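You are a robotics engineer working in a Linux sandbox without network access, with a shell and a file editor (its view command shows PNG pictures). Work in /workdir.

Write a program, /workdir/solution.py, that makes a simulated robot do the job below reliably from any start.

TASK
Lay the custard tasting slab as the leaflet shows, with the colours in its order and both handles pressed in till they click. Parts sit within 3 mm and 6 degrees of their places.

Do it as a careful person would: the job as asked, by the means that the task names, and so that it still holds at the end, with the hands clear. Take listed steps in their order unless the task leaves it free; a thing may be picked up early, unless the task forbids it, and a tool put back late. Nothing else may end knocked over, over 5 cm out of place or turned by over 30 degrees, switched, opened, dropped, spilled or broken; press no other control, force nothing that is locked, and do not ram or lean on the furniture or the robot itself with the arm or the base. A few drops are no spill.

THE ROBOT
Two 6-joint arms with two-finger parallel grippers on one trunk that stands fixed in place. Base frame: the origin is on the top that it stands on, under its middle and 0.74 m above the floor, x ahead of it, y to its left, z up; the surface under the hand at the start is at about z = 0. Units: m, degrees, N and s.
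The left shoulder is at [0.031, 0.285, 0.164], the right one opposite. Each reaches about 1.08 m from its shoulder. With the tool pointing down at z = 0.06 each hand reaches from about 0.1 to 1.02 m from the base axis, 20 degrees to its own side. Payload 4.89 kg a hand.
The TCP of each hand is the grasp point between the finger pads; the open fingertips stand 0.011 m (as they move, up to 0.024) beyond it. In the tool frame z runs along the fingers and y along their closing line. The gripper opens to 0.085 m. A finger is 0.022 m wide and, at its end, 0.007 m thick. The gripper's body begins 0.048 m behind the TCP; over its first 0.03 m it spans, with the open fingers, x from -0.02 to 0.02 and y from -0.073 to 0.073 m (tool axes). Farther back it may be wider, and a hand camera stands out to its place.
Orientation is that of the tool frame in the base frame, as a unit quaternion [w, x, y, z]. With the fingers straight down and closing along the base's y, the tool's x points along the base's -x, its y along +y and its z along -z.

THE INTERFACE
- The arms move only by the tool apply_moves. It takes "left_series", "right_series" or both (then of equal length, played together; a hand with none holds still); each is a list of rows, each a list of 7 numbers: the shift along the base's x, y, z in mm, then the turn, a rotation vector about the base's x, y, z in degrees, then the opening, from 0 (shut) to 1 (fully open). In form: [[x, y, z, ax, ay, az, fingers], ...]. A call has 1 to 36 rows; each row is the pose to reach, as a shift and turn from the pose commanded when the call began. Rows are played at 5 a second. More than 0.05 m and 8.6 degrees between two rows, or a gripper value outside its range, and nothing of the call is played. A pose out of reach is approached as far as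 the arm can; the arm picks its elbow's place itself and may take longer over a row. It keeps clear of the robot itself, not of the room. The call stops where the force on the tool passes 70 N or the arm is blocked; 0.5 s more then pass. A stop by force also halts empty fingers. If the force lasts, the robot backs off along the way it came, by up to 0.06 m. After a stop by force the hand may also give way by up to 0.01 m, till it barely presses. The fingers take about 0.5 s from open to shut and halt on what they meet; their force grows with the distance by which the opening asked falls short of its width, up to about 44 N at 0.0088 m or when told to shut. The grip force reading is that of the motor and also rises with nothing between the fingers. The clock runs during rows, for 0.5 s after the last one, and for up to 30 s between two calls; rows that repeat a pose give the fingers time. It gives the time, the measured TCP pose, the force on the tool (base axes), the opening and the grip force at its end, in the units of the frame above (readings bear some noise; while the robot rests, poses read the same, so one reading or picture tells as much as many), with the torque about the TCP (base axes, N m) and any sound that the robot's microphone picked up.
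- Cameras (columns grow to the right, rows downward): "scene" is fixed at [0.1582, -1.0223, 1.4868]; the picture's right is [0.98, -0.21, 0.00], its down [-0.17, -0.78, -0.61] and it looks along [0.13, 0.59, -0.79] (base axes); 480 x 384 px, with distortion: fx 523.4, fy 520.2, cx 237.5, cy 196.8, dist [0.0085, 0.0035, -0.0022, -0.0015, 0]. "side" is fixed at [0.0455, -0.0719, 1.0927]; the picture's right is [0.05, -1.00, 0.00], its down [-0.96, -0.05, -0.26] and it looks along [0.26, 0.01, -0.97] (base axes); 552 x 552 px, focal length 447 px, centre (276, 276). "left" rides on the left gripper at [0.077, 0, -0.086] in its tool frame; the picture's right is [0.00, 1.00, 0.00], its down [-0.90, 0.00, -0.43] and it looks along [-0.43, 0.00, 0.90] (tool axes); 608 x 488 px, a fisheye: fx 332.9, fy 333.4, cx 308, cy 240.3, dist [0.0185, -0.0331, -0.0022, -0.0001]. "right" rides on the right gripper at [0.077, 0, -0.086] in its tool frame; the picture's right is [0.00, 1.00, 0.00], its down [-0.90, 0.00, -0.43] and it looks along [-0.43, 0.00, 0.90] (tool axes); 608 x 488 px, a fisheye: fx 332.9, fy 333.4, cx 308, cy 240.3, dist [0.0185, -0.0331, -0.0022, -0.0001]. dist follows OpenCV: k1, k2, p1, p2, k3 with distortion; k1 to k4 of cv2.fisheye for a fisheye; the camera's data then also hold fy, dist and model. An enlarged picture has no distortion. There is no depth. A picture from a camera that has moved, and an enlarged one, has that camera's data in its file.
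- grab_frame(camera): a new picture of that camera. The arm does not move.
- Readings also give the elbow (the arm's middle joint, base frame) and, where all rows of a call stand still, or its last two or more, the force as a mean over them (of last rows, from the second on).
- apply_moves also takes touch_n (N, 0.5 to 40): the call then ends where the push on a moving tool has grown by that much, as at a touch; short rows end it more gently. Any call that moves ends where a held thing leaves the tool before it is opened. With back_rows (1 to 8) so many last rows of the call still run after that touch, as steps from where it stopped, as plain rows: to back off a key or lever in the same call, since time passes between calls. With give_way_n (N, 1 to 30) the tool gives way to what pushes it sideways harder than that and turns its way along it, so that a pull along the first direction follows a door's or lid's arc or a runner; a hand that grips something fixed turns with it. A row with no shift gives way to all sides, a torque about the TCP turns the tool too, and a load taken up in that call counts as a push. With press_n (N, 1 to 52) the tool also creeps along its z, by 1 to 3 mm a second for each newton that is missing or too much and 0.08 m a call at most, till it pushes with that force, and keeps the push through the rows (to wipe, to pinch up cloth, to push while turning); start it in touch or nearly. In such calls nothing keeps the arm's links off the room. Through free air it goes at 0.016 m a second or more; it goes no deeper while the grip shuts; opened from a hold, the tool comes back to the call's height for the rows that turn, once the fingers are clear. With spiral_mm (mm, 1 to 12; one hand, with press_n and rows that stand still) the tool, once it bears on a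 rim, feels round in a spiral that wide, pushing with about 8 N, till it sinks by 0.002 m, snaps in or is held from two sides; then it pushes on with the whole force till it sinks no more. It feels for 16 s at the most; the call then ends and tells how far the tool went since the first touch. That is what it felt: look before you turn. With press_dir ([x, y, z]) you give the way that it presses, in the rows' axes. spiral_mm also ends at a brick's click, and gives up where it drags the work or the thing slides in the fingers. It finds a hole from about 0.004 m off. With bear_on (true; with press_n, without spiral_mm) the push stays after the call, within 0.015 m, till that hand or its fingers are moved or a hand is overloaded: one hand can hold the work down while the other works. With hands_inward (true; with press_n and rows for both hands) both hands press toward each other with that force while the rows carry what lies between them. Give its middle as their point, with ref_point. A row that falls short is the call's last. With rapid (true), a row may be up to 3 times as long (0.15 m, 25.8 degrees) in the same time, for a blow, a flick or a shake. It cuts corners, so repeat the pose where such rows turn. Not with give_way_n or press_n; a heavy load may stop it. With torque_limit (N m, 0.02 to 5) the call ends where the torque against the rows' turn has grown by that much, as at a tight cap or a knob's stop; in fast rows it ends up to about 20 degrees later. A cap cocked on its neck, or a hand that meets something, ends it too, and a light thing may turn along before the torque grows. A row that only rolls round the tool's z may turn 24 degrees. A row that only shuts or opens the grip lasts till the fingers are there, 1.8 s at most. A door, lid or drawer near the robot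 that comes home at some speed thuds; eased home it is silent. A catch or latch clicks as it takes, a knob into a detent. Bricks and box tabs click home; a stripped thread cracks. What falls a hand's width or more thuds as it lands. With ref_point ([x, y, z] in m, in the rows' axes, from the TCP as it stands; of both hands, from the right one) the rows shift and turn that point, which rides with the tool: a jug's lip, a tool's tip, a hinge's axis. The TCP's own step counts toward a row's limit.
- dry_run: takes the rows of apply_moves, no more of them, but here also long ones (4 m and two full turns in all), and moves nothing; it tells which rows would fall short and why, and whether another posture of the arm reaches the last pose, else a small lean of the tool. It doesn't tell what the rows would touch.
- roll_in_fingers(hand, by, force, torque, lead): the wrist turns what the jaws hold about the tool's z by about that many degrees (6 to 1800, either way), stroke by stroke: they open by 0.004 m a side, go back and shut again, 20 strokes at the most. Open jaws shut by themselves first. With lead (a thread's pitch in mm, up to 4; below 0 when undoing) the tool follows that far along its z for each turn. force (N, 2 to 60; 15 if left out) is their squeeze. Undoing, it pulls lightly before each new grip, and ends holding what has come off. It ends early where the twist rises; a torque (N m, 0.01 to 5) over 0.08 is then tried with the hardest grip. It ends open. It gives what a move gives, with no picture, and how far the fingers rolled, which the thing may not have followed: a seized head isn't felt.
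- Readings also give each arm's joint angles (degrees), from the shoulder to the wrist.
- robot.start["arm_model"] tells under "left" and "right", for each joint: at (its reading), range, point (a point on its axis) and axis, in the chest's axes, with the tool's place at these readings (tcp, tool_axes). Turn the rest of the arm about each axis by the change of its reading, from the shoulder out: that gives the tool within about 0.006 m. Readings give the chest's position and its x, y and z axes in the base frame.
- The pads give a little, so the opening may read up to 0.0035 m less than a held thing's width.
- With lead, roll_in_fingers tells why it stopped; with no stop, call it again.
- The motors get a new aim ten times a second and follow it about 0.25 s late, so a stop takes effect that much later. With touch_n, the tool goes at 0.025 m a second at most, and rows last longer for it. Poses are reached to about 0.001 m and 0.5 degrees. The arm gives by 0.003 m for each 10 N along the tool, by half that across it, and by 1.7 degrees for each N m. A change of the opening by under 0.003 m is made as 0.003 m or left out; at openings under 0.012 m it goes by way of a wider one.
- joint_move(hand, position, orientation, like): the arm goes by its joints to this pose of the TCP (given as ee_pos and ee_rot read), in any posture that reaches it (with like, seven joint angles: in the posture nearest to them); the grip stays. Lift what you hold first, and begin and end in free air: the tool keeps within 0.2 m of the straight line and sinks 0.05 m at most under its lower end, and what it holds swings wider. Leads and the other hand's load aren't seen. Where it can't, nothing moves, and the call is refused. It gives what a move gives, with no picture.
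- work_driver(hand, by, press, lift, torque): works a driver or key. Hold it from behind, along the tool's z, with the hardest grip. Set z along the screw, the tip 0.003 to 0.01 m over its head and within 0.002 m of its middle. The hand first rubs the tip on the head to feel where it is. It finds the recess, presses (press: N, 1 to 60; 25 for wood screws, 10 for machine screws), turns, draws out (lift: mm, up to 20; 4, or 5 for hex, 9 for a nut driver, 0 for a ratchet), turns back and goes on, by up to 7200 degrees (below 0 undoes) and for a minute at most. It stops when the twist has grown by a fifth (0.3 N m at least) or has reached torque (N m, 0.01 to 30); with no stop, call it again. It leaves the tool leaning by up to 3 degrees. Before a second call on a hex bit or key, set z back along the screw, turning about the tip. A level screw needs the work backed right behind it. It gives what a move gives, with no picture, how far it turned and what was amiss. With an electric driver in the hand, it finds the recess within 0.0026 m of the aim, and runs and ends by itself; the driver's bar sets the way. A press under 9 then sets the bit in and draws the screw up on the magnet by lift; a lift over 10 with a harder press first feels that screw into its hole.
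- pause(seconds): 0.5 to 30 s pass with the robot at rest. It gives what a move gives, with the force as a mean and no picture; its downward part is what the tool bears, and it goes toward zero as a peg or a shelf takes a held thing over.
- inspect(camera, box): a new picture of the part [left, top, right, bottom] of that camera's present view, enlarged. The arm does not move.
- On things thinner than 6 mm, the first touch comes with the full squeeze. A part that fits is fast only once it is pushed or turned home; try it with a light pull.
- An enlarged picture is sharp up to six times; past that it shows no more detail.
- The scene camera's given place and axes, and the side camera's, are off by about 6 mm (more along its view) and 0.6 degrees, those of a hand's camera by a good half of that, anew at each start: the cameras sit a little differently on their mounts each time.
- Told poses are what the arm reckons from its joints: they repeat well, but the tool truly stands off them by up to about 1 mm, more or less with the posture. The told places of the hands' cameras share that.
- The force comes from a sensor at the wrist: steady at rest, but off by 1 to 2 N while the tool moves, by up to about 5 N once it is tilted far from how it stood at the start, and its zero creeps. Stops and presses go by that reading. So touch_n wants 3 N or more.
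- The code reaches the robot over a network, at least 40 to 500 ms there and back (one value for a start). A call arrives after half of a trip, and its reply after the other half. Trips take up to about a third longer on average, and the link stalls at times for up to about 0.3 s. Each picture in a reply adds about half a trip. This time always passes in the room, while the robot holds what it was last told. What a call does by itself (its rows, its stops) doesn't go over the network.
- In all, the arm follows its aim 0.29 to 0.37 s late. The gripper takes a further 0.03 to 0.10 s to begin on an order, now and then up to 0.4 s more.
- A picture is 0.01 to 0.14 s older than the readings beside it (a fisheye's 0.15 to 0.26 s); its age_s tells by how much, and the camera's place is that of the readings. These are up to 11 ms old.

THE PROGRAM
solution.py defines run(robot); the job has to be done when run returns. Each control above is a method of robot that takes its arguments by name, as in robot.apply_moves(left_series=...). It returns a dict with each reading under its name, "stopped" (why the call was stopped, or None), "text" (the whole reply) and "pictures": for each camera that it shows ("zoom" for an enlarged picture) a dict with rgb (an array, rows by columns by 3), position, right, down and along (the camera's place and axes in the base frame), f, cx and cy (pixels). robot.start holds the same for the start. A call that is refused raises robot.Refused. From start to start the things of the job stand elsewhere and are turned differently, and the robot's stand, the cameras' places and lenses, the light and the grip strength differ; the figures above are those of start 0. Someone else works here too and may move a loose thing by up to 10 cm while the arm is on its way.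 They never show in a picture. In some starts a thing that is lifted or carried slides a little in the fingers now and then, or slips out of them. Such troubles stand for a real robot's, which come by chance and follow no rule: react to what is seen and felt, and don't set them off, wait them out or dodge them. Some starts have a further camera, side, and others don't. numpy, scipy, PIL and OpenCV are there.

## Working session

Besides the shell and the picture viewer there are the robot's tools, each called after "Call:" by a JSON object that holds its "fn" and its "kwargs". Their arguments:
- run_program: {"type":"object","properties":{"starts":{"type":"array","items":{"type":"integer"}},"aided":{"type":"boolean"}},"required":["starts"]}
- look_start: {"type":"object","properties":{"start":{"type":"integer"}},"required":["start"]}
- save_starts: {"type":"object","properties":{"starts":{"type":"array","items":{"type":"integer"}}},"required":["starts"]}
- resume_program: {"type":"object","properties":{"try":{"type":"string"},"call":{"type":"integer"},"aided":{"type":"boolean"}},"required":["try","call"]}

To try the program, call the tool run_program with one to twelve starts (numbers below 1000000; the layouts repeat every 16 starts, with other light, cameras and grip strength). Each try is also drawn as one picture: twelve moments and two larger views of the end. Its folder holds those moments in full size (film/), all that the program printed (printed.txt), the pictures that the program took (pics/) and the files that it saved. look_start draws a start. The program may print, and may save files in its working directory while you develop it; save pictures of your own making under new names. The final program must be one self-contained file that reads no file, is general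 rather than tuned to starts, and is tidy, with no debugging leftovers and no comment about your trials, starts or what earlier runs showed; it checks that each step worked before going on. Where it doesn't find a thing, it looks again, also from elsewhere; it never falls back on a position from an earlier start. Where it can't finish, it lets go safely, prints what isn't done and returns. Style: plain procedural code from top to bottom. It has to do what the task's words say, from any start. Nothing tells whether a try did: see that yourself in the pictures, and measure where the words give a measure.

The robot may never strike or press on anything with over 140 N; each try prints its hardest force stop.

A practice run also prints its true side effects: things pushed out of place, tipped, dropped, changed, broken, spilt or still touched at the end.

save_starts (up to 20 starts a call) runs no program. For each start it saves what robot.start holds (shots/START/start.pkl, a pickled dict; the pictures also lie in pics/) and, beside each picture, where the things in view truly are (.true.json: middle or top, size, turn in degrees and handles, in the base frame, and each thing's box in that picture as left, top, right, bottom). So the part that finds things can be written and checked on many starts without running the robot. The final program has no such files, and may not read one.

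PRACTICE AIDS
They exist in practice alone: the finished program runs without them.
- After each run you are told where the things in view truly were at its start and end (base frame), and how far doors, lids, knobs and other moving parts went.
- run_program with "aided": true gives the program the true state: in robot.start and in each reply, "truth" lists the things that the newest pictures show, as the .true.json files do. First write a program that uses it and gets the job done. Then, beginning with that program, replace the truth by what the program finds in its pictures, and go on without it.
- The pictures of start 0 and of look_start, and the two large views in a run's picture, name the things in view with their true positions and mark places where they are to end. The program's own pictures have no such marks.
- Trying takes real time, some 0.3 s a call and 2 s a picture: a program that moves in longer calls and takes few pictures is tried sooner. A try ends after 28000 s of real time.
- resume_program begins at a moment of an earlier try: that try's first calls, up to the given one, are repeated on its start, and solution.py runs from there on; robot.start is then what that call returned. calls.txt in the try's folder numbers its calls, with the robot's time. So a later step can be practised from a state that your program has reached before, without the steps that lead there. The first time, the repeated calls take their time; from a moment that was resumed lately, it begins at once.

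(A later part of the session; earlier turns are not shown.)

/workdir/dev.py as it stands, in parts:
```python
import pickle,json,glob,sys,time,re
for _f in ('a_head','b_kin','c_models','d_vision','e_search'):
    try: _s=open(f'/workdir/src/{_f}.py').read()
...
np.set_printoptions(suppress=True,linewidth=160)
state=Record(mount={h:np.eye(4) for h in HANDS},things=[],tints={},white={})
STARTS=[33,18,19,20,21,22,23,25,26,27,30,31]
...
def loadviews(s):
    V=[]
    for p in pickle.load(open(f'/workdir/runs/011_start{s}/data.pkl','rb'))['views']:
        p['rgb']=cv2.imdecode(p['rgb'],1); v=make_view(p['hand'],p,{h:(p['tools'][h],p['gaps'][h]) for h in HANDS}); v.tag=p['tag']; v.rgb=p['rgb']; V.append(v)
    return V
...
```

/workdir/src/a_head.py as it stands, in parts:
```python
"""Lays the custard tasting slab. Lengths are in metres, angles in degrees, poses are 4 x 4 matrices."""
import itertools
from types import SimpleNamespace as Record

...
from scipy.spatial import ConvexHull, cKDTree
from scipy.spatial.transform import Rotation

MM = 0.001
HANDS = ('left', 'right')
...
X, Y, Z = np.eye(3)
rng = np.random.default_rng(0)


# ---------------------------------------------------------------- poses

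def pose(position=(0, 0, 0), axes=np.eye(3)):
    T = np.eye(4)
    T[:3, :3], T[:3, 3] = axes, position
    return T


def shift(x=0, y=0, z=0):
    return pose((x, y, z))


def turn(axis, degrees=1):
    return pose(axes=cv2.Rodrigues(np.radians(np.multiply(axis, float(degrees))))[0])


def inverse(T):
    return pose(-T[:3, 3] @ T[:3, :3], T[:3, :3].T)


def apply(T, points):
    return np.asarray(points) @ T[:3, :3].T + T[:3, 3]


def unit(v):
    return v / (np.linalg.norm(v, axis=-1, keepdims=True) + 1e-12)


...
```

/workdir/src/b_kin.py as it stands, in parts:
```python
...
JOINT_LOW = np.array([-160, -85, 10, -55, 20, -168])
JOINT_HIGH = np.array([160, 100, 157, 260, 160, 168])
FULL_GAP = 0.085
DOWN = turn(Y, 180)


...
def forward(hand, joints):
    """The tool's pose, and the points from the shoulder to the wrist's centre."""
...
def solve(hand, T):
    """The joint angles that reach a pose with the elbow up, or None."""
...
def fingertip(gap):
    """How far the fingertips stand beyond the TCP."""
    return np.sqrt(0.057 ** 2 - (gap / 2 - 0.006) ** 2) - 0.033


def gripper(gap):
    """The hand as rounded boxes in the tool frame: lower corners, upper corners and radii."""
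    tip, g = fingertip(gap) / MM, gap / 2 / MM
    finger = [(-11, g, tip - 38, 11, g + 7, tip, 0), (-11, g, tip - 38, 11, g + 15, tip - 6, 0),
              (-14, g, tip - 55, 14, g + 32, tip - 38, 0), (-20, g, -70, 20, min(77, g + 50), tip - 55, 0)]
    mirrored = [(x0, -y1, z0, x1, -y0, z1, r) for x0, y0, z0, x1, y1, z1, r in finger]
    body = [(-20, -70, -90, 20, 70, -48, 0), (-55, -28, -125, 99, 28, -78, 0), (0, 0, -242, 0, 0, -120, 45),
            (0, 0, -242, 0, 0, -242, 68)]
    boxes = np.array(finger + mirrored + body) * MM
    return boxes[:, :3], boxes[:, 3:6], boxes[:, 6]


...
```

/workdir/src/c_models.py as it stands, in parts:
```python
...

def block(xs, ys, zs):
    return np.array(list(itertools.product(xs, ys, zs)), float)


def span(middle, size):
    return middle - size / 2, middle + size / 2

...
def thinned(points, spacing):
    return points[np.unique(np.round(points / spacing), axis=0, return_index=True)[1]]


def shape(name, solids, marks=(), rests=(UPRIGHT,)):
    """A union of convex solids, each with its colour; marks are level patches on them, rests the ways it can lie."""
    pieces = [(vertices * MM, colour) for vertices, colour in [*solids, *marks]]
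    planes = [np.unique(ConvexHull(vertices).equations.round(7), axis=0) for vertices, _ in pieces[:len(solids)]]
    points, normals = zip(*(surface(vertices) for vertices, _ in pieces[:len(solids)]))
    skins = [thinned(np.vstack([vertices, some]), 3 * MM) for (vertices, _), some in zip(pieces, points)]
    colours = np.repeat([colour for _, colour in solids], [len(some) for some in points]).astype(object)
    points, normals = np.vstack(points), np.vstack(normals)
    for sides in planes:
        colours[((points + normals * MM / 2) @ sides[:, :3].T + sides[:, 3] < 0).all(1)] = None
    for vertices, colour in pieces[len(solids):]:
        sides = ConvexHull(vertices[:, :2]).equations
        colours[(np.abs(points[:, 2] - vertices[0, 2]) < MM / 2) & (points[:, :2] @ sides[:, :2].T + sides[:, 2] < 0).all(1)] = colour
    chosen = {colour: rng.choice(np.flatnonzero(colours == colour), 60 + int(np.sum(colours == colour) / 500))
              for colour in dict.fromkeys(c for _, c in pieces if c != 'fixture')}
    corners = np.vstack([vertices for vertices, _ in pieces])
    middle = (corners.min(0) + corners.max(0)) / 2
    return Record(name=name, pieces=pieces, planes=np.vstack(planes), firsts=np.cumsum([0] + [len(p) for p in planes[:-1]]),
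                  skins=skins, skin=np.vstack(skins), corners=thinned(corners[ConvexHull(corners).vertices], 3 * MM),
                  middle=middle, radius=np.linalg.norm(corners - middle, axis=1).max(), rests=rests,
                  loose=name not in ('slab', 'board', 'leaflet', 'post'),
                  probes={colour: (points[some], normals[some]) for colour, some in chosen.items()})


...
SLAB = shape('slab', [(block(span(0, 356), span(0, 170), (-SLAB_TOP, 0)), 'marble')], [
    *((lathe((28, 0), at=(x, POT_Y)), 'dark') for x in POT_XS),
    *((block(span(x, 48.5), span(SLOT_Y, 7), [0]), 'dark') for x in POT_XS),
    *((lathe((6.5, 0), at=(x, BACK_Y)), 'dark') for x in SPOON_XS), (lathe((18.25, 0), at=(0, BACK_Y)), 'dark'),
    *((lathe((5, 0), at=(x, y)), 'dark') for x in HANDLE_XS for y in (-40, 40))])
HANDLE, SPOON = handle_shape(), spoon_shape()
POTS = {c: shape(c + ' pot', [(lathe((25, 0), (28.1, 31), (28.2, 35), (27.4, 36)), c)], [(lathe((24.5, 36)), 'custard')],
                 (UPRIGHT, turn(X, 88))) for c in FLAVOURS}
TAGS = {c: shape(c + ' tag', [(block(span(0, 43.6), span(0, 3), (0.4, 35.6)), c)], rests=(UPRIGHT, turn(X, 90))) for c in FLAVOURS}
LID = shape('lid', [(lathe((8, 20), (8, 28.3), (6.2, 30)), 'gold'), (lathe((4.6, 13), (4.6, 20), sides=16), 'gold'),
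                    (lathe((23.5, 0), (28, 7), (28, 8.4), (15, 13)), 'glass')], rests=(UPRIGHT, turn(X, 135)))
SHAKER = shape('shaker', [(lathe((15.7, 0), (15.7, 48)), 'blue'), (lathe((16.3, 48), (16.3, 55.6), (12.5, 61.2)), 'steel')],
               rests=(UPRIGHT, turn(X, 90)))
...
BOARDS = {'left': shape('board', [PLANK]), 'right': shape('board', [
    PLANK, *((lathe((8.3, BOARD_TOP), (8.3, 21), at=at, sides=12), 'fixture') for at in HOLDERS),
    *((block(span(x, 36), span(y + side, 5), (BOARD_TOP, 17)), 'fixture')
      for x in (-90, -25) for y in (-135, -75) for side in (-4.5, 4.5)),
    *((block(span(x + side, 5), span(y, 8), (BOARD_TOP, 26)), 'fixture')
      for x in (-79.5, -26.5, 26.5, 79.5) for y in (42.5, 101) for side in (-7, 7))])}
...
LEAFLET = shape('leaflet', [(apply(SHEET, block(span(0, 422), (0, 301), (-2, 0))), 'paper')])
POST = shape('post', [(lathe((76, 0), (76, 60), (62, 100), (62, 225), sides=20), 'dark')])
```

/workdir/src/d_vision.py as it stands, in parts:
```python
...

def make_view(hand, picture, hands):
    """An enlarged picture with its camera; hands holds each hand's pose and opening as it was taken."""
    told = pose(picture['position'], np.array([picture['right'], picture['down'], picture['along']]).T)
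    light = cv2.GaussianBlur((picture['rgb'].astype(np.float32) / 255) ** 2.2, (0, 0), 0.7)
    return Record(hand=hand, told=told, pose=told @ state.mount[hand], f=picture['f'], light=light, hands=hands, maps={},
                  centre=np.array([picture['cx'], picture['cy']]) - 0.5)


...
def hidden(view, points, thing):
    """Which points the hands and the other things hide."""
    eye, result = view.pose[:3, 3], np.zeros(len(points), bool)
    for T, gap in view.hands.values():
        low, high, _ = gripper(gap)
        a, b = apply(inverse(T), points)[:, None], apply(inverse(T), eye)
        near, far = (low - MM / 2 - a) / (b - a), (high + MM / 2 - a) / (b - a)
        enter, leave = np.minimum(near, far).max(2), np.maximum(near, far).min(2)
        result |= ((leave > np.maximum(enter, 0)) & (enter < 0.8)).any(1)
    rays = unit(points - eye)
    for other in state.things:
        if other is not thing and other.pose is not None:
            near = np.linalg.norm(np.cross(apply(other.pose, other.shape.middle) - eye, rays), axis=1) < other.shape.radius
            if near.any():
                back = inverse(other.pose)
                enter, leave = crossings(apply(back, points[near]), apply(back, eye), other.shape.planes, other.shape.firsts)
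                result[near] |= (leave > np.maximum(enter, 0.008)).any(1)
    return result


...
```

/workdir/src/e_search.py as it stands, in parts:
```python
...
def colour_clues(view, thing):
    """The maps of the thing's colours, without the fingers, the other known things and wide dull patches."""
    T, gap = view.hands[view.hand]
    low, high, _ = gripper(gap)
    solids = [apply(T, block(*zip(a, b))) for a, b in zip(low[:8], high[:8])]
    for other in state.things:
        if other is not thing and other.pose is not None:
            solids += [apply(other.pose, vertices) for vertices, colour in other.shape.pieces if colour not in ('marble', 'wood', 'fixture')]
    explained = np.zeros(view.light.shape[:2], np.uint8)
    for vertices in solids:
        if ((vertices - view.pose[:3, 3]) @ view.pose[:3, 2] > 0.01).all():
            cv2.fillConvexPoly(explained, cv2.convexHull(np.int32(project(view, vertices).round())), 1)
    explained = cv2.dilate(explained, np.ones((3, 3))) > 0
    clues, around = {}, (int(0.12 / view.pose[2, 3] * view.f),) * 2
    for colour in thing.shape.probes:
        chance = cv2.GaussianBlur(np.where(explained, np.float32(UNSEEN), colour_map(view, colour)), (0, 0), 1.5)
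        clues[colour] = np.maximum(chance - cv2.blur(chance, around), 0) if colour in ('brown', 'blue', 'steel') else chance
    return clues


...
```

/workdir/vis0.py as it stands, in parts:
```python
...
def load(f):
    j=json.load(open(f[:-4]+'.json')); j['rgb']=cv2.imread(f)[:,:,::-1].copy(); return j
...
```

View /workdir/v/m.png

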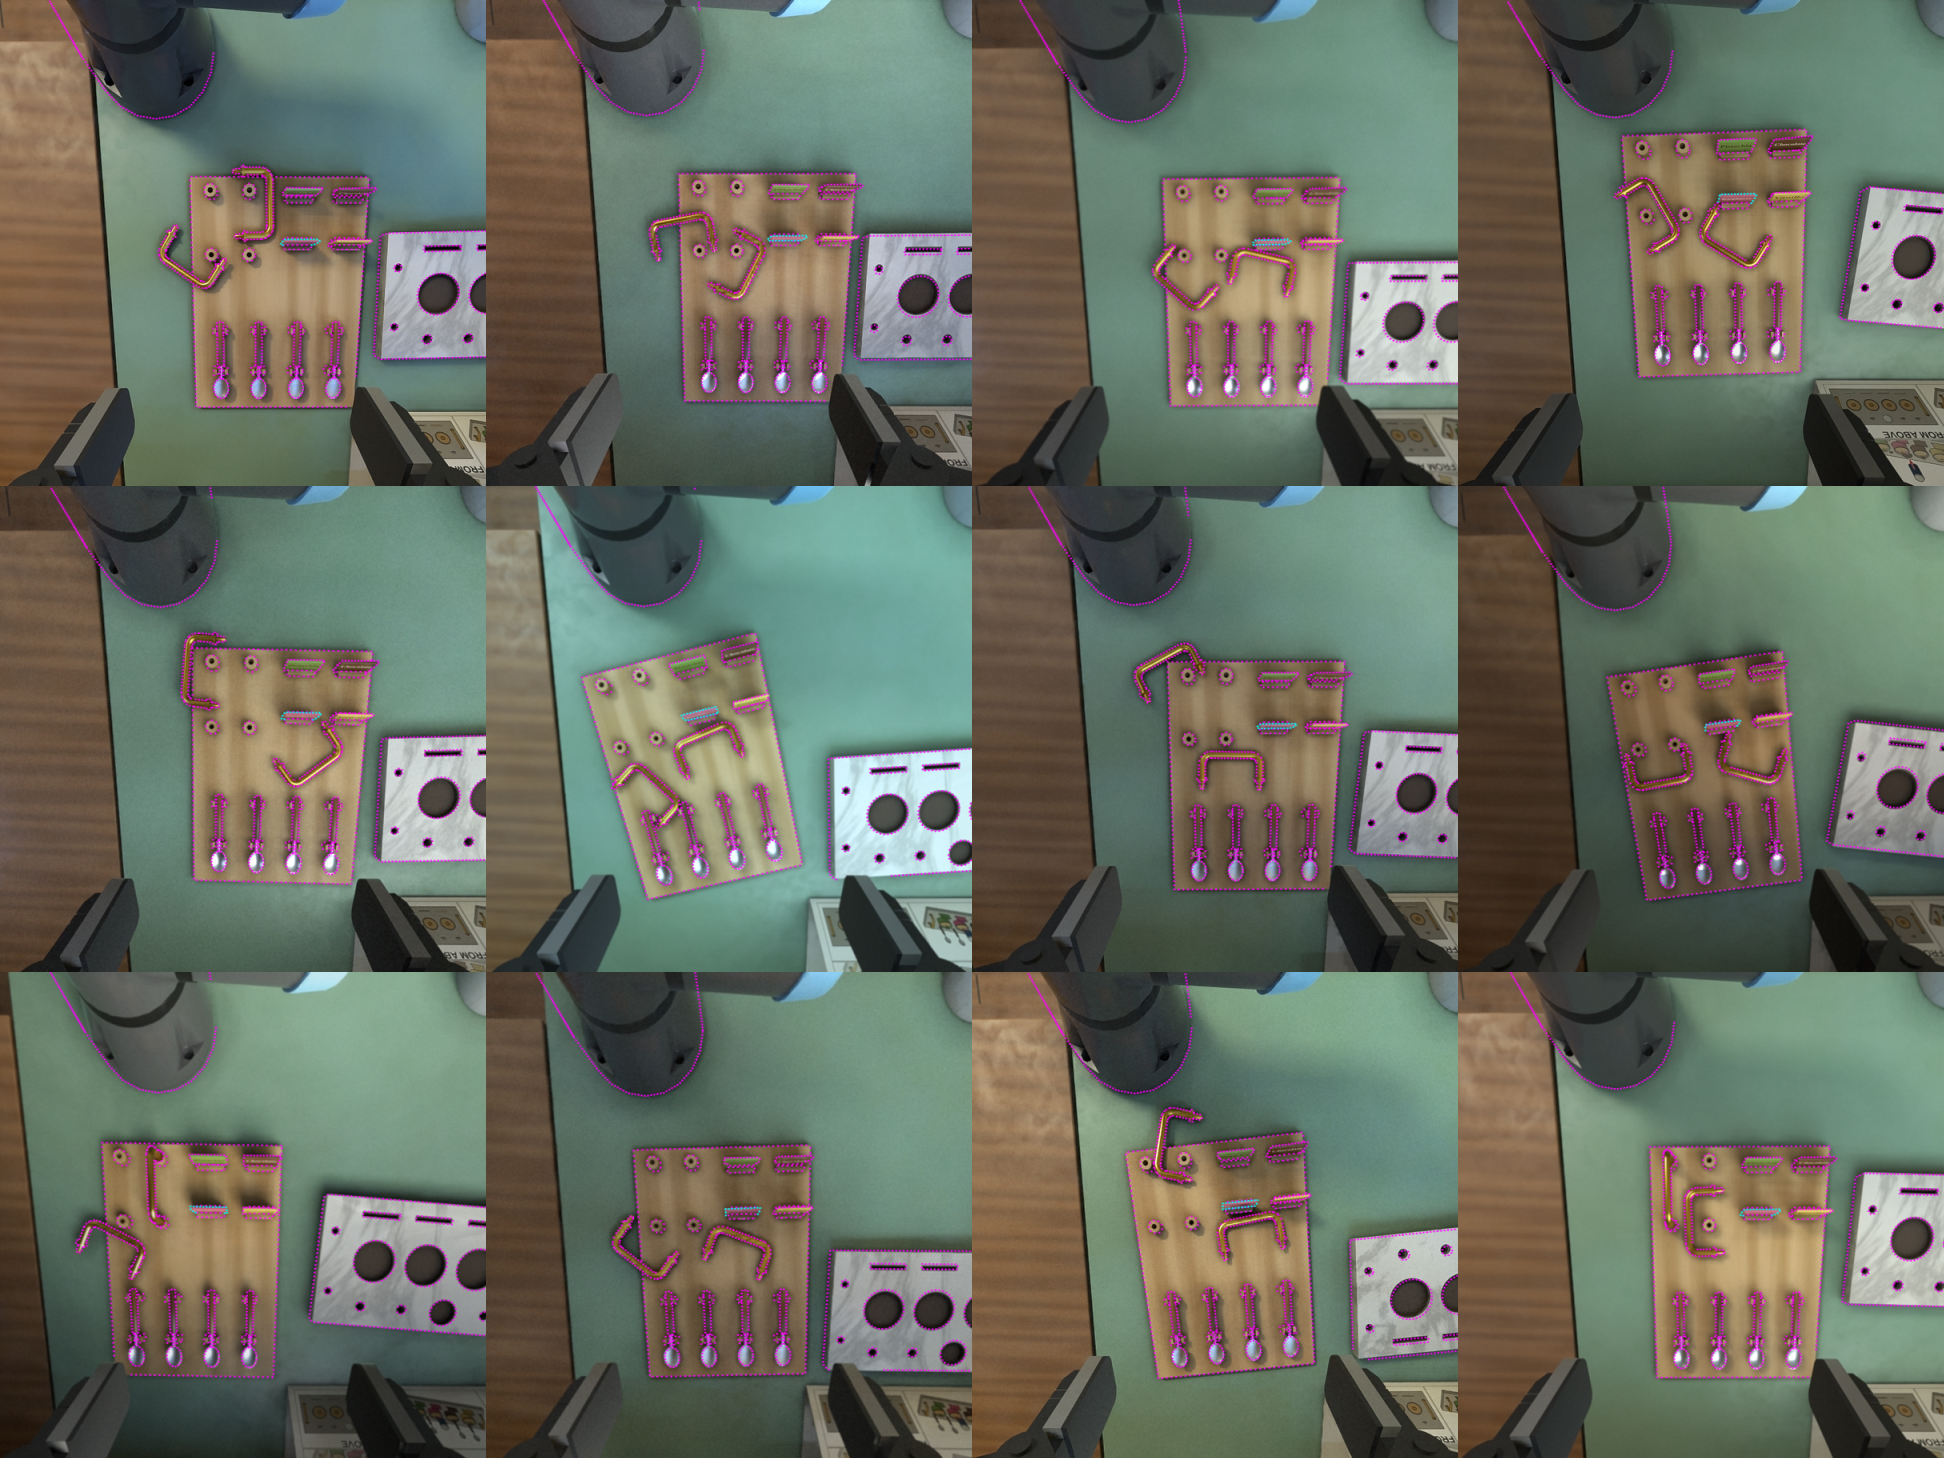

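View /workdir/v/m2.png

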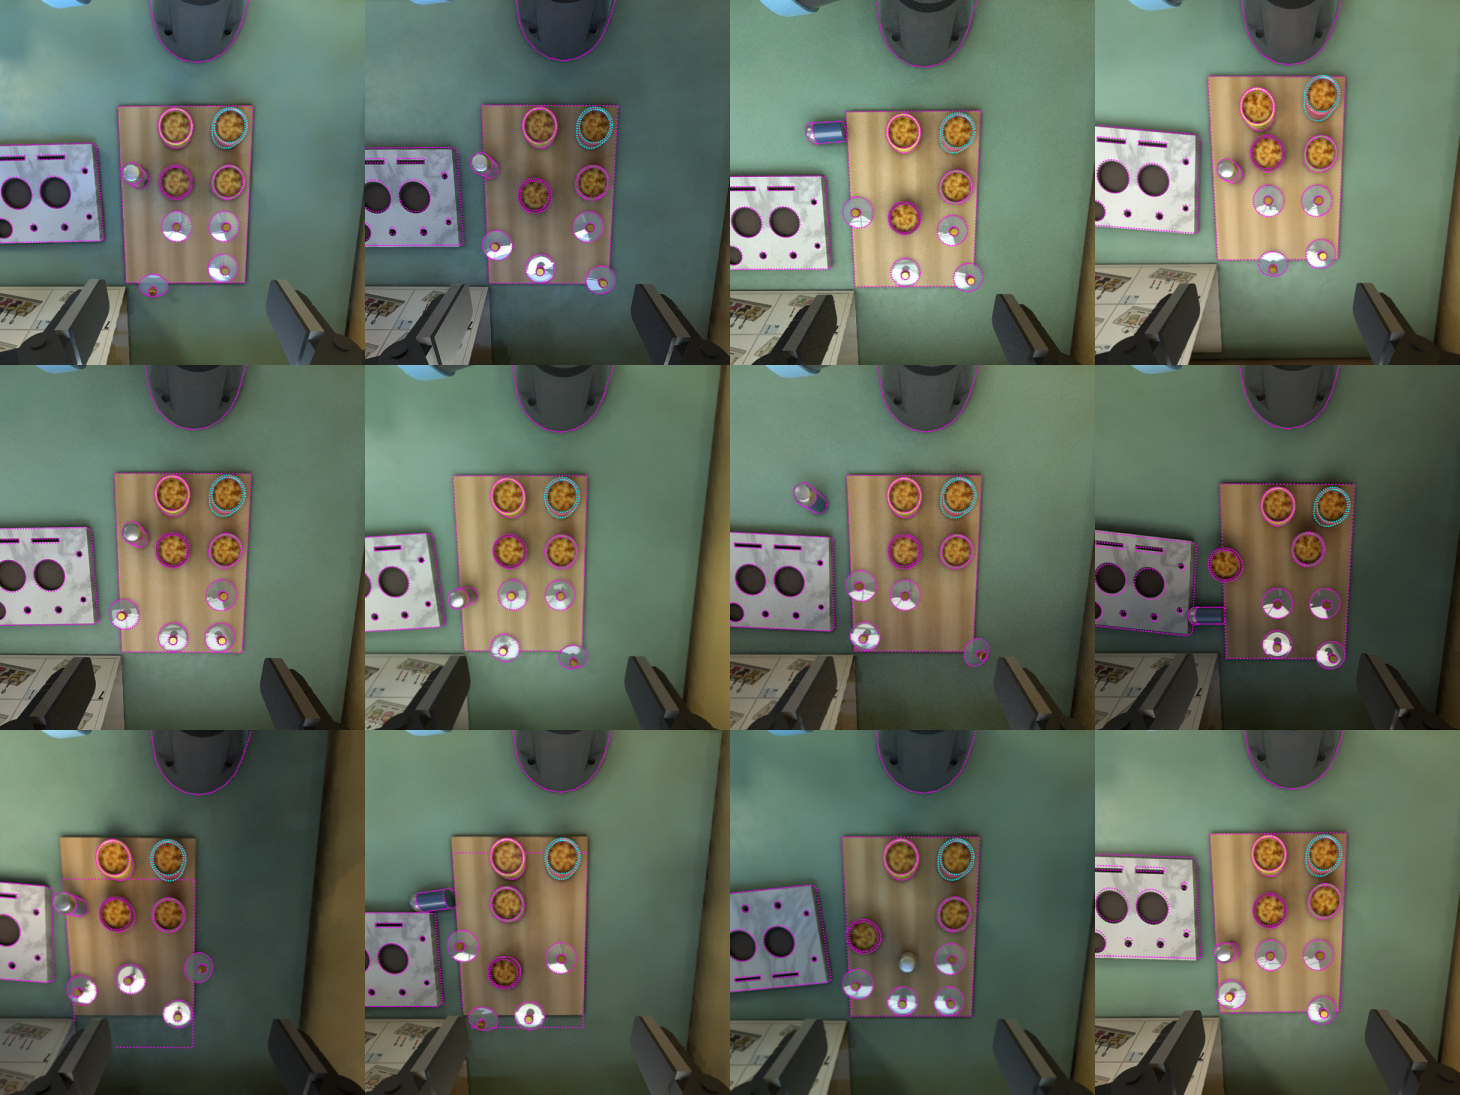

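```bash
cd /workdir && cp -r src src_bak1 && python - <<'E'
import re
def sub(f,a,b,n=1):
    s=open(f).read(); assert a in s,(f,a); open(f,'w').write(s.replace(a,b) if n==0 else s.replace(a,b,n))
# head
sub('src/a_head.py',"""rng = np.random.default_rng(0)
""","""rng = np.random.default_rng(0)
state = Record()


class Mishap(Exception):
    \"\"\"Something did not go as planned.\"\"\"
""")
sub('src/a_head.py',"import itertools\n","import functools\nimport itertools\n")
sub('src/a_head.py',"from scipy.spatial.transform","from scipy.spatial.distance import cdist\nfrom scipy.spatial.transform")
s=open('src/a_head.py').read().rstrip('\n')+'''


def block(xs, ys, zs):
    return np.array(list(itertools.product(xs, ys, zs)), float)
'''
open('src/a_head.py','w').write(s)
sub('src/c_models.py','''def block(xs, ys, zs):
    return np.array(list(itertools.product(xs, ys, zs)), float)


''','')
# kinematics
s=open('src/b_kin.py').read()
s=s[:s.index('def gripper(gap)')]+'''@functools.cache
def gripper(gap):
    """The hand as rounded boxes in the tool frame, each a lower corner, an upper corner and a radius; fingers first."""
    tip, g = fingertip(gap) / MM, gap / 2 / MM
    finger = [(-11, g, tip - 38, 11, g + 7, tip, 0), (-11, g, tip - 38, 11, g + 15, tip - 6, 0),
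              (-14, g, tip - 55, 14, g + 32, tip - 38, 0), (-20, g, -70, 20, min(77, g + 50), tip - 55, 0)]
    mirrored = [(x0, -y1, z0, x1, -y0, z1, r) for x0, y0, z0, x1, y1, z1, r in finger]
    body = [(-20, -70, -90, 20, 70, -48, 0), (-55, -28, -125, 99, 28, -78, 0), (0, 0, -242, 0, 0, -120, 45),
            (0, 0, -242, 0, 0, -242, 68)]
    return np.float32(finger + mirrored + body) * MM


def stance(hand, joints, gap, load=None):
    """An arm at these joint angles, with balls that cover its links and boxes that cover its hand and its load."""
    T, chain = forward(hand, joints)
    upper_arm = np.linspace(*chain[:2], 8) + 0.138 * unit(chain[3] - chain[2])
    balls = np.vstack([np.linspace(chain[0] * (1, 1, 0), chain[0], 3), upper_arm, np.linspace(*chain[1:3], 7), chain[3]])
    boxes = gripper(gap) if load is None else np.vstack([gripper(gap), np.float32([*load.min(0), *load.max(0), 0])])
    return Record(hand=hand, joints=joints, pose=T, balls=balls, boxes=boxes)


def reach(hand, T, gap, load=None):
    """The arm with its tool at a pose, or None where the joints do not allow it."""
    joints = solve(hand, T)
    allowed = joints is not None and (JOINT_LOW < joints).all() and (joints < JOINT_HIGH).all()
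    return stance(hand, joints, gap, load) if allowed else None


def box_points(T, boxes, lattice=CORNERS):
    """Points through a hand's boxes, and the radius at each."""
    points = boxes[:, None, :3] + lattice * (boxes[:, None, 3:6] - boxes[:, None, :3])
    return apply(T, points.reshape(-1, 3)), np.repeat(boxes[:, 6], len(lattice))


def box_distances(points, T, boxes):
    """How far each point is from the nearest of a hand's boxes."""
    local = np.float32((points - T[:3, 3]) @ T[:3, :3]).T[:, None]
    outside = np.maximum(np.maximum(boxes.T[:3, :, None] - local, local - boxes.T[3:6, :, None]), 0)
    return (np.sqrt((outside ** 2).sum(0)) - boxes[:, 6:]).min(0)
'''
s=s.replace("DOWN = turn(Y, 180)\n","""LINK_RADIUS = 0.07
DOWN = turn(Y, 180)
CAMERA = shift(0.077, 0, -0.086) @ turn(Y, -25.5) @ turn(Z, 90)
CORNERS, LATTICE = (block(*[np.linspace(0, 1, count)] * 3) for count in (2, 5))
""")
open('src/b_kin.py','w').write(s)
# vision
sub('src/d_vision.py','''def make_view(hand, picture, hands):
    """An enlarged picture with its camera; hands holds each hand's pose and opening as it was taken."""''','''def make_view(hand, picture, arms):
    """An enlarged picture with its camera, and both arms as they stood."""''')
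sub('src/d_vision.py','hands=hands','arms=arms')
sub('src/d_vision.py','''    """Which points the hands and the other things hide."""
    eye, result = view.pose[:3, 3], np.zeros(len(points), bool)
    for T, gap in view.hands.values():
        low, high, _ = gripper(gap)
        a, b = apply(inverse(T), points)[:, None], apply(inverse(T), eye)
        near, far = (low - MM / 2 - a) / (b - a), (high + MM / 2 - a) / (b - a)
        enter, leave = np.minimum(near, far).max(2), np.maximum(near, far).min(2)
        result |= ((leave > np.maximum(enter, 0)) & (enter < 0.8)).any(1)
    rays = unit(points - eye)
''','''    """Which points the arms and the other things hide."""
    eye, result = view.pose[:3, 3], np.zeros(len(points), bool)
    rays = unit(points - eye)
    for arm in view.arms.values():
        a, b = apply(inverse(arm.pose), points)[:, None], apply(inverse(arm.pose), eye)
        margin = 0.8 * arm.boxes[:, 6:] + MM / 2
        near, far = (arm.boxes[:, :3] - margin - a) / (b - a), (arm.boxes[:, 3:6] + margin - a) / (b - a)
        enter, leave = np.minimum(near, far).max(2), np.maximum(near, far).min(2)
        result |= ((leave > np.maximum(enter, 0)) & (enter < 0.8)).any(1)
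        depths = np.clip(rays @ (arm.balls - eye).T, 0, np.linalg.norm(points - eye, axis=1)[:, None])
        result |= (np.linalg.norm(eye + depths[..., None] * rays[:, None] - arm.balls, axis=2) < 0.06).any(1)
''')
sub('src/e_search.py','''    T, gap = view.hands[view.hand]
    low, high, _ = gripper(gap)
    solids = [apply(T, block(*zip(a, b))) for a, b in zip(low[:8], high[:8])]
''','''    arm = view.arms[view.hand]
    solids = np.split(box_points(arm.pose, arm.boxes[:8])[0], 8)
''')
sub('src/c_models.py',"""    skins = [thinned(np.vstack([vertices, some]), 3 * MM) for (vertices, _), some in zip(pieces, points)]
""","""    skin = thinned(np.vstack([vertices for vertices, _ in pieces] + list(points)), (12 if name in ('leaflet', 'post') else 3) * MM)
""")
sub('src/c_models.py',"skins=skins, skin=np.vstack(skins),","skin=skin,")
sub('dev.py',"{h:(p['tools'][h],p['gaps'][h]) for h in HANDS}","{h:stance(h,solve(h,p['tools'][h]),p['gaps'][h]) for h in HANDS}")
sub('dev.py',"('a_head','b_kin','c_models','d_vision','e_search')","('a_head','b_kin','c_models','d_vision','e_search','f_room','g_motion','h_look','i_plan','j_task')")
sub('dev.py',"state=Record(mount={h:np.eye(4) for h in HANDS},things=[],tints={},white={})","state.__dict__.update(mount={h:np.eye(4) for h in HANDS},things=[],white={},holds={},walls=np.array([.66,.69]))")
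E
python -c "
from dev import *
print(CAMERA.round(3)); print([(s.name,len(s.skin),len(s.corners)) for s in (SLAB,BOARDS['right'],LEAFLET,POST,HANDLE,SPOON,LID,SHAKER,POTS['pink'],TAGS['pink'])])"
grep -h -v -E '^(left_|right_|chest)' runs/009*/printed.txt | head -60; cat runs/009*/calls.txt | head -20
```

```text
[[ 0.    -0.903 -0.431  0.077]
 [ 1.     0.     0.     0.   ]
 [ 0.    -0.431  0.903 -0.086]
 [ 0.     0.     0.     1.   ]]
[('slab', 15652, 8), ('board', 19596, 21), ('leaflet', 1474, 8), ('post', 1120, 60), ('handle', 597, 100), ('spoon', 280, 41), ('lid', 894, 136), ('shaker', 992, 128), ('pink pot', 1310, 108), ('pink tag', 475, 4)]
travel left [-11. -21. 129. 108.  90. -11.] [-0.2  0.2  0. ] [-0.1 -0.  -0. ]
travel right [-20. -22. 129. 107.  90. -20.] [0.2 0.8 0.3] [ 0.1  0.2 -0.1]
RR 0.137 [ -34. -105.  166.   68.  113.  -35.] [-0.057  0.038  0.082] [0.1   0.095 0.095] )
RR 0.138 [-70. -96. 165.  92.  99. -72.] [-0.019  0.054  0.097] [0.138 0.013 0.137] )
RR 0.142 [-111.  -83.  152.   64.   76. -112.] [0.019 0.05  0.191] [ 0.108 -0.091  0.18 ] )
RR 0.143 [-57. -78. 147.  63.  78. -57.] [-0.027  0.042  0.227] [0.139 0.032 0.217] row 5: the arm would meet the robot's body; short by 0.04 m and 3.0 de
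RR 0.145 [-101.  -82.  156.   73.   89. -101.] [0.008 0.043 0.164] [ 0.121 -0.081  0.162] )
RR 0.146 [ -8. -80. 154.  74.  90.  -8.] [-0.043  0.006  0.181] [0.075 0.125 0.182] )
RR 0.152 [-31. -73. 149.  78.  92. -31.] [-0.024  0.014  0.222] [0.13  0.079 0.226] row 5: the arm would meet the robot's body; short by 0.028 m and 0.0 d
RR 0.155 [-94. -73. 152.  77.  95. -94.] [0.002 0.023 0.199] [ 0.128 -0.087  0.197] )
RR 0.158 [ -6. -71. 150.  79.  80.  -6.] [-0.016  0.002  0.212] [0.097 0.125 0.211] )
RR 0.160 [-24. -70. 155. 103. 104. -26.] [-0.008  0.003  0.178] [0.133 0.088 0.209] row 5: the arm would meet the robot's body; short by 0.007 m and 1.0 d
RR 0.160 [-117.  -71.  161.   78.   75. -119.] [0.004 0.008 0.136] [ 0.078 -0.14   0.114] )
RR 0.163 [-69. -68. 160. 109. 107. -72.] [-0.001  0.002  0.144] [ 0.159 -0.039  0.174] row 5: the arm would meet the robot's body; short by 0.056 m and 4.0 d
RR 0.166 [-62. -67. 151.  90.  84. -62.] [-0.001  0.002  0.207] [ 0.164 -0.023  0.218] )
RR 0.167 [-18. -67. 156.  90.  96. -19.] [ 0.    -0.     0.173] [0.137 0.095 0.174] )
RR 0.168 [-32. -65. 163. 110.  90. -32.] [ 0.002 -0.001  0.123] [0.157 0.059 0.142] row 5: the arm would meet the robot's body; short by 0.036 m and 2.0 d
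RR 0.172 [-82. -62. 152.  66.  80. -84.] [ 0.002 -0.015  0.198] [ 0.148 -0.086  0.158] )
RR 0.172 [-22. -64. 152.  96.  99. -22.] [ 0.008 -0.003  0.198] [0.15  0.085 0.211] row 5: the arm would meet the robot's body; short by 0.008 m and 0.0 d
RR 0.172 [  0. -64. 159.  93.  97.   0.] [0.008 0.    0.153] [0.108 0.135 0.15 ] )
RR 0.178 [-67. -59. 159. 118.  86. -66.] [ 0.008 -0.02   0.151] [ 0.169 -0.055  0.182] row 5: the arm would meet the robot's body; short by 0.008 m and 1.0 d
RR 0.180 [-84. -60. 147.  75.  91. -84.] [ 0.002 -0.022  0.235] [ 0.145 -0.106  0.216] )
RR 0.188 [ 19. -56. 157. 107. 111.  18.] [0.03  0.01  0.162] [0.082 0.169 0.172] )
RR 0.188 [-90. -53. 156.  75.  98. -88.] [ 0.    -0.043  0.17 ] [ 0.134 -0.131  0.123] )
RR 0.190 [  5. -57. 151. 103.  82.   6.] [0.035 0.003 0.201] [0.122 0.145 0.215] row 5: the arm would meet the robot's body; short by 0.004 m and 0.0 d
RR 0.190 [ 19. -57. 151.  93.  92.  19.] [0.033 0.011 0.203] [0.084 0.17  0.202] )
RR 0.192 [ -6. -50. 160.  94.  91.  -5.] [ 0.041 -0.004  0.137] [0.149 0.12  0.109] )
RR 0.193 [-70. -53. 149.  69.  72. -74.] [ 0.017 -0.047  0.215] [ 0.173 -0.085  0.169] row 5: the arm would meet the robot's body; short by 0.033 m and 7.0 d
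RR 0.196 [-55. -46. 163. 122.  86. -54.] [ 0.025 -0.035  0.116] [ 0.192 -0.039  0.124] row 5: the arm would meet the robot's body; short by 0.028 m and 1.0 d
RR 0.197 [  0. -42. 164. 136.  84.   1.] [0.048 0.    0.107] [0.144 0.135 0.131] row 5: the arm would meet the robot's body; short by 0.044 m and 3.0 d
RR 0.199 [-32. -52. 156. 102.  87. -32.] [ 0.04  -0.025  0.167] [0.195 0.037 0.163] row 5: the arm would meet the robot's body; short by 0.022 m and 1.0 d
RR 0.200 [-27. -51. 155.  97.  65. -29.] [ 0.044 -0.023  0.175] [0.194 0.051 0.163] row 5: the arm would meet the robot's body; short by 0.027 m and 3.0 d
RR 0.202 [-51. -43. 162. 115. 121. -50.] [ 0.033 -0.041  0.119] [ 0.199 -0.035  0.111] row 5: the arm would meet the robot's body; short by 0.025 m and 3.0 d
RR 0.206 [-54. -46. 158. 114. 110. -54.] [ 0.033 -0.046  0.146] [ 0.2   -0.048  0.15 ] ok
RR 0.207 [-50. -44. 159. 105.  87. -51.] [ 0.038 -0.046  0.138] [ 0.204 -0.036  0.12 ] row 5: the arm would meet the robot's body; short by 0.008 m and 0.0 d
RR 0.208 [  8. -43. 160. 110.  78.   7.] [0.059 0.008 0.132] [0.138 0.155 0.121] )
RR 0.213 [-55. -39. 160. 117.  97. -55.] [ 0.038 -0.054  0.126] [ 0.205 -0.06   0.12 ] row 5: the arm would meet the robot's body; short by 0.014 m and 0.0 d
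RR 0.214 [ -3. -46. 154. 108.  90.  -3.] [ 0.067 -0.003  0.173] [0.173 0.126 0.173] row 5: the arm would meet the robot's body; short by 0.015 m and 0.0 d
RR 0.214 [-24. -49. 147.  97.  92. -24.] [ 0.062 -0.028  0.222] [0.208 0.054 0.219] ok
RR 0.216 [-77. -47. 147.  82.  89. -77.] [ 0.017 -0.072  0.221] [ 0.169 -0.135  0.19 ] )
RR 0.216 [-67. -43. 157. 114.  89. -67.] [ 0.027 -0.064  0.151] [ 0.189 -0.105  0.15 ] ok
RR 0.217 [-25. -45. 148.  79.  80. -27.] [ 0.072 -0.033  0.21 ] [0.211 0.05  0.17 ] row 5: the arm would meet the robot's body; short by 0.029 m and 3.0 d
RR 0.218 [-19. -29. 164. 128.  63. -20.] [ 0.069 -0.023  0.097] [0.206 0.072 0.086] row 5: the arm would meet the robot's body; short by 0.034 m and 4.0 d
RR 0.218 [-31. -37. 159. 138. 110. -34.] [ 0.065 -0.039  0.129] [0.216 0.025 0.156] row 5: the arm would meet the robot's body; short by 0.003 m and 0.0 d
RR 0.224 [ 41. -34. 158. 143. 111.  38.] [0.064 0.056 0.132] [0.046 0.219 0.166] ok
RR 0.227 [-73. -35. 158. 110.  76. -75.] [ 0.025 -0.081  0.135] [ 0.181 -0.136  0.113] ok
RR 0.228 [ 44. -35. 158. 122. 119.  44.] [0.06  0.058 0.132] [0.039 0.224 0.129] ok
RR 0.231 [-86. -41. 150.  91.  80. -87.] [ 0.007 -0.093  0.194] [ 0.148 -0.178  0.162] row 5: the arm would meet the robot's body; short by 0.045 m and 4.0 d
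RR 0.232 [-40. -32. 159. 122. 112. -39.] [ 0.068 -0.058  0.125] [ 0.231 -0.019  0.116] ok
RR 0.233 [ 39. -42. 148. 110.  97.  39.] [0.071 0.057 0.206] [0.064 0.224 0.212] ok
RR 0.234 [-29. -37. 155. 113.  87. -29.] [ 0.081 -0.045  0.157] [0.233 0.025 0.148] ok
RR 0.237 [ -4. -32. 157. 128.  91.  -4.] [ 0.096 -0.006  0.137] [0.204 0.121 0.143] ok
RR 0.241 [ -1. -36. 149.  88. 106.   3.] [ 0.109 -0.002  0.191] [0.202 0.131 0.149] row 5: the arm would meet the robot's body; short by 0.011 m and 1.0 d
RR 0.244 [-29. -36. 152. 116.  95. -29.] [ 0.09  -0.05   0.173] [0.243 0.018 0.173] ok
RR 0.244 [-50. -30. 156. 115.  79. -51.] [ 0.067 -0.081  0.139] [ 0.233 -0.071  0.12 ] ok
RR 0.246 [ 28. -23. 159. 139.  93.  28.] [0.094 0.049 0.11 ] [0.12  0.215 0.116] ok
RR 0.250 [-55. -28. 154. 104.  98. -53.] [ 0.068 -0.097  0.144] [ 0.23  -0.096  0.106] row 5: the arm would meet the robot's body; short by 0.005 m and 0.0 d
RR 0.251 [ 55. -28. 155. 119. 123.  57.] [0.065 0.093 0.14 ] [0.012 0.251 0.126] ok
RR 0.258 [-40. -29. 151. 103.  98. -38.] [ 0.097 -0.08   0.162] [ 0.255 -0.037  0.128] ok
RR 0.259 [-30. -29. 151. 105. 104. -27.] [ 0.109 -0.062  0.166] [0.259 0.007 0.138] ok
1 4.3 s apply_moves
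2 9.1 s apply_moves
3 9.5 s dry_run
4 9.9 s dry_run
5 10.4 s dry_run
6 10.8 s dry_run
7 11.2 s dry_run
8 11.6 s dry_run
9 12.0 s dry_run
10 12.4 s dry_run
11 12.9 s dry_run
12 13.3 s dry_run
13 13.7 s dry_run
14 14.1 s dry_run
15 14.5 s dry_run
16 14.9 s dry_run
17 15.3 s dry_run
18 15.8 s dry_run
19 16.2 s dry_run
20 16.6 s dry_run
```

```bash
cd /workdir && grep -h -v -E '^(RR|left_|right_|chest)' runs/009*/printed.txt | grep -v 'elbow\|joint' | cut -c1-190 | sed -n 3,48p
```

```text
[ -7.09785333 -23.12018572 148.12253898 110.05902813  91.31779755
 175.07498249]
travel right [ -7. -27. 139.  97.  91. 175.] [-0.6 -0.1 -0.3] [-0.2 -0.1  0.1]
at 51.6 [0.2625, -0.3162, 0.0705] [-0.1, 0.4, -0.1] [-0.04, -0.03, 0.01] 0.03 [ 258.6 -316.1   56. ]
grip right 0 0.0092 35.5 [0.2, 1.0, -0.2] 53.0
lifted 54.6 [0.2627, -0.3159, 0.1309] [-0.1, 0.0, -1.4] [0.02, -0.01, -0.02] 0.0092 [ 258.8 -315.8  116.4]
travel right [  26.    2.  122.  111.   83. -154.] [-0.3  0.3  0.6] [ 0.1 -0.1 -0.1]
above 72.0 [0.335, -0.1072, 0.091] [-0.2, 0.0, -1.1] [0.0, -0.04, 0.0] 0.0088 [ 331.1 -107.2   76.5]
stopped stopped in row 6 (right hand): the force on the tool changed by as much as was asked; the commanded pose now lies on the row's line, as far along as the tool got
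touch 74.2 [0.3348, -0.1068, 0.0799] [-0.4, 0.1, -1.2] [-0.01, -0.06, -0.02] 0.0088 [ 330.9 -106.8   65.4]
stopped stopped in row 4 (right hand): the force on the tool changed by as much as was asked; the commanded pose now lies on the row's line, as far along as the tool got
press 6 76.8 [0.3345, -0.1074, 0.0716] [-0.2, -0.1, 0.5] [-0.02, -0.04, -0.01] 0.0088 [ 330.7 -107.2   57.1]
stopped stopped in row 3 (right hand): the force on the tool changed by as much as was asked; the commanded pose now lies on the row's line, as far along as the tool got
press 8 78.3 [0.3346, -0.1075, 0.0716] [-0.3, -0.2, 0.9] [0.0, -0.06, -0.01] 0.0088 [ 330.8 -107.3   57.1]
stopped stopped in row 3 (right hand): the force on the tool changed by as much as was asked; the commanded pose now lies on the row's line, as far along as the tool got
press 10 79.9 [0.3347, -0.1075, 0.0716] [-0.2, -0.3, 1.1] [-0.01, -0.02, -0.02] 0.0088 [ 330.9 -107.3   57.1]
   | heard: snap
stopped stopped in row 4 (right hand): the force on the tool changed by as much as was asked; the commanded pose now lies on the row's line, as far along as the tool got
press 15 81.6 [0.3347, -0.1075, 0.0704] [0.0, 0.3, -2.8] [-0.07, 0.06, -0.03] 0.0088 [ 330.8 -107.3   55.9]
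stopped stopped in row 4 (right hand): the force on the tool changed by as much as was asked; the commanded pose now lies on the row's line, as far along as the tool got
press 20 83.5 [0.3347, -0.1075, 0.0704] [-0.6, -0.2, 0.9] [-0.06, 0.06, 0.0] 0.0088 [ 330.8 -107.3   55.9]
rest 84.9 [0.3347, -0.1075, 0.0704] [0.2, -0.1, -0.1] [-0.04, 0.14, -0.03] 0.0088 [ 330.8 -107.3   55.9]
grip right 0.03 0.0296 0.0 [-0.2, -0.3, 0.0] 86.3
travel right [ -3.  -9. 135. 126.  90.  -1.] [-0.5  0.2  0.4] [-0.  -0.2  0.1]
at 101.8 [0.4179, -0.3066, 0.0404] [-0.4, 0.4, 0.7] [-0.06, -0.04, 0.02] 0.0248 [ 442.8 -307.4   24.3]
grip right 0 0.0084 35.5 [-0.2, 0.3, 1.0] 103.2
lifted 104.8 [0.4172, -0.3065, 0.1] [-0.2, 0.0, -0.5] [0.02, -0.03, -0.01] 0.0084 [ 442.2 -307.4   84. ]
[ 24.43998685 -12.60611971 155.40709912 165.27781093  49.92823735
 -57.27089456] [ 28.00709418 -12.56660873 152.09312447 164.6803683   51.36938331
  36.94958156]
travel right [ 24. -13. 155. 165.  50. -57.] [0.1 0.2 0.2] [-0.2  0.2 -0.3]
travel left [ 13. -41. 149. 120.  46.  18.] [ 0.9 -0.4  0.2] [-0.2  0.2 -0.2]
at 123.3 [0.2209, 0.0123, 0.1526] [-0.9, 1.9, 0.1] [-0.17, -0.04, 0.11] 0.0283 [220.7   0.3 140.6]
giver 123.3 [0.22, -0.0294, 0.1336] [2.4, 0.9, 0.7] [-0.2, 0.29, 0.27] 0.0084 [219.8  -0.4 140. ]
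grip left 0 0.0084 35.6 [-1.8, 3.6, -0.5] 126.0
giver 126.0 [0.2202, -0.0297, 0.1336] [2.6, -1.8, 0.7] [-0.1, 0.3, 0.22] 0.0084 [220.   -0.7 140. ]
grip right 0.025 0.0248 0.0 [2.2, 1.1, 0.8] 127.4
taker 127.4 [0.2214, 0.0112, 0.1528] [-1.4, 1.6, 0.1] [-0.15, -0.09, 0.14] 0.0084 [221.2  -0.8 140.8]
travel right [-20. -22. 129. 107.  90. -20.] [-0.4 -0.4 -0.1] [-0.2 -0.1  0.1]
travel left [ 26.  -0. 122. 121.  90. -65.] [ 0.5 -0.5  0.3] [-0.  -0.3  0.1]
above 146.2 [0.3924, 0.1121, 0.0969] [-0.2, -0.1, 0.1] [0.0, -0.02, 0.01] 0.0084 [392.5 112.   79.9]
stopped stopped in row 9 (left hand): the force on the tool changed by as much as was asked; the commanded pose now lies on the row's line, as far along as the tool got
touch 149.0 [0.3929, 0.1117, 0.0778] [0.6, -0.6, 1.0] [0.07, -0.02, 0.01] 0.0084 [393.  111.7  60.8]
rest 150.4 [0.3929, 0.1117, 0.0778] [0.2, -0.1, 0.4] [-0.01, -0.02, 0.01] 0.0084 [392.9 111.7  60.8]
grip left 0.024 0.0239 0.1 [0.7, -0.4, 0.2] 151.9
open 151.9 [0.3931, 0.1117, 0.0778] [0.7, -0.4, 0.2] [0.05, 0.08, 0.01] 0.0239 [393.1 111.8  60.8]
```

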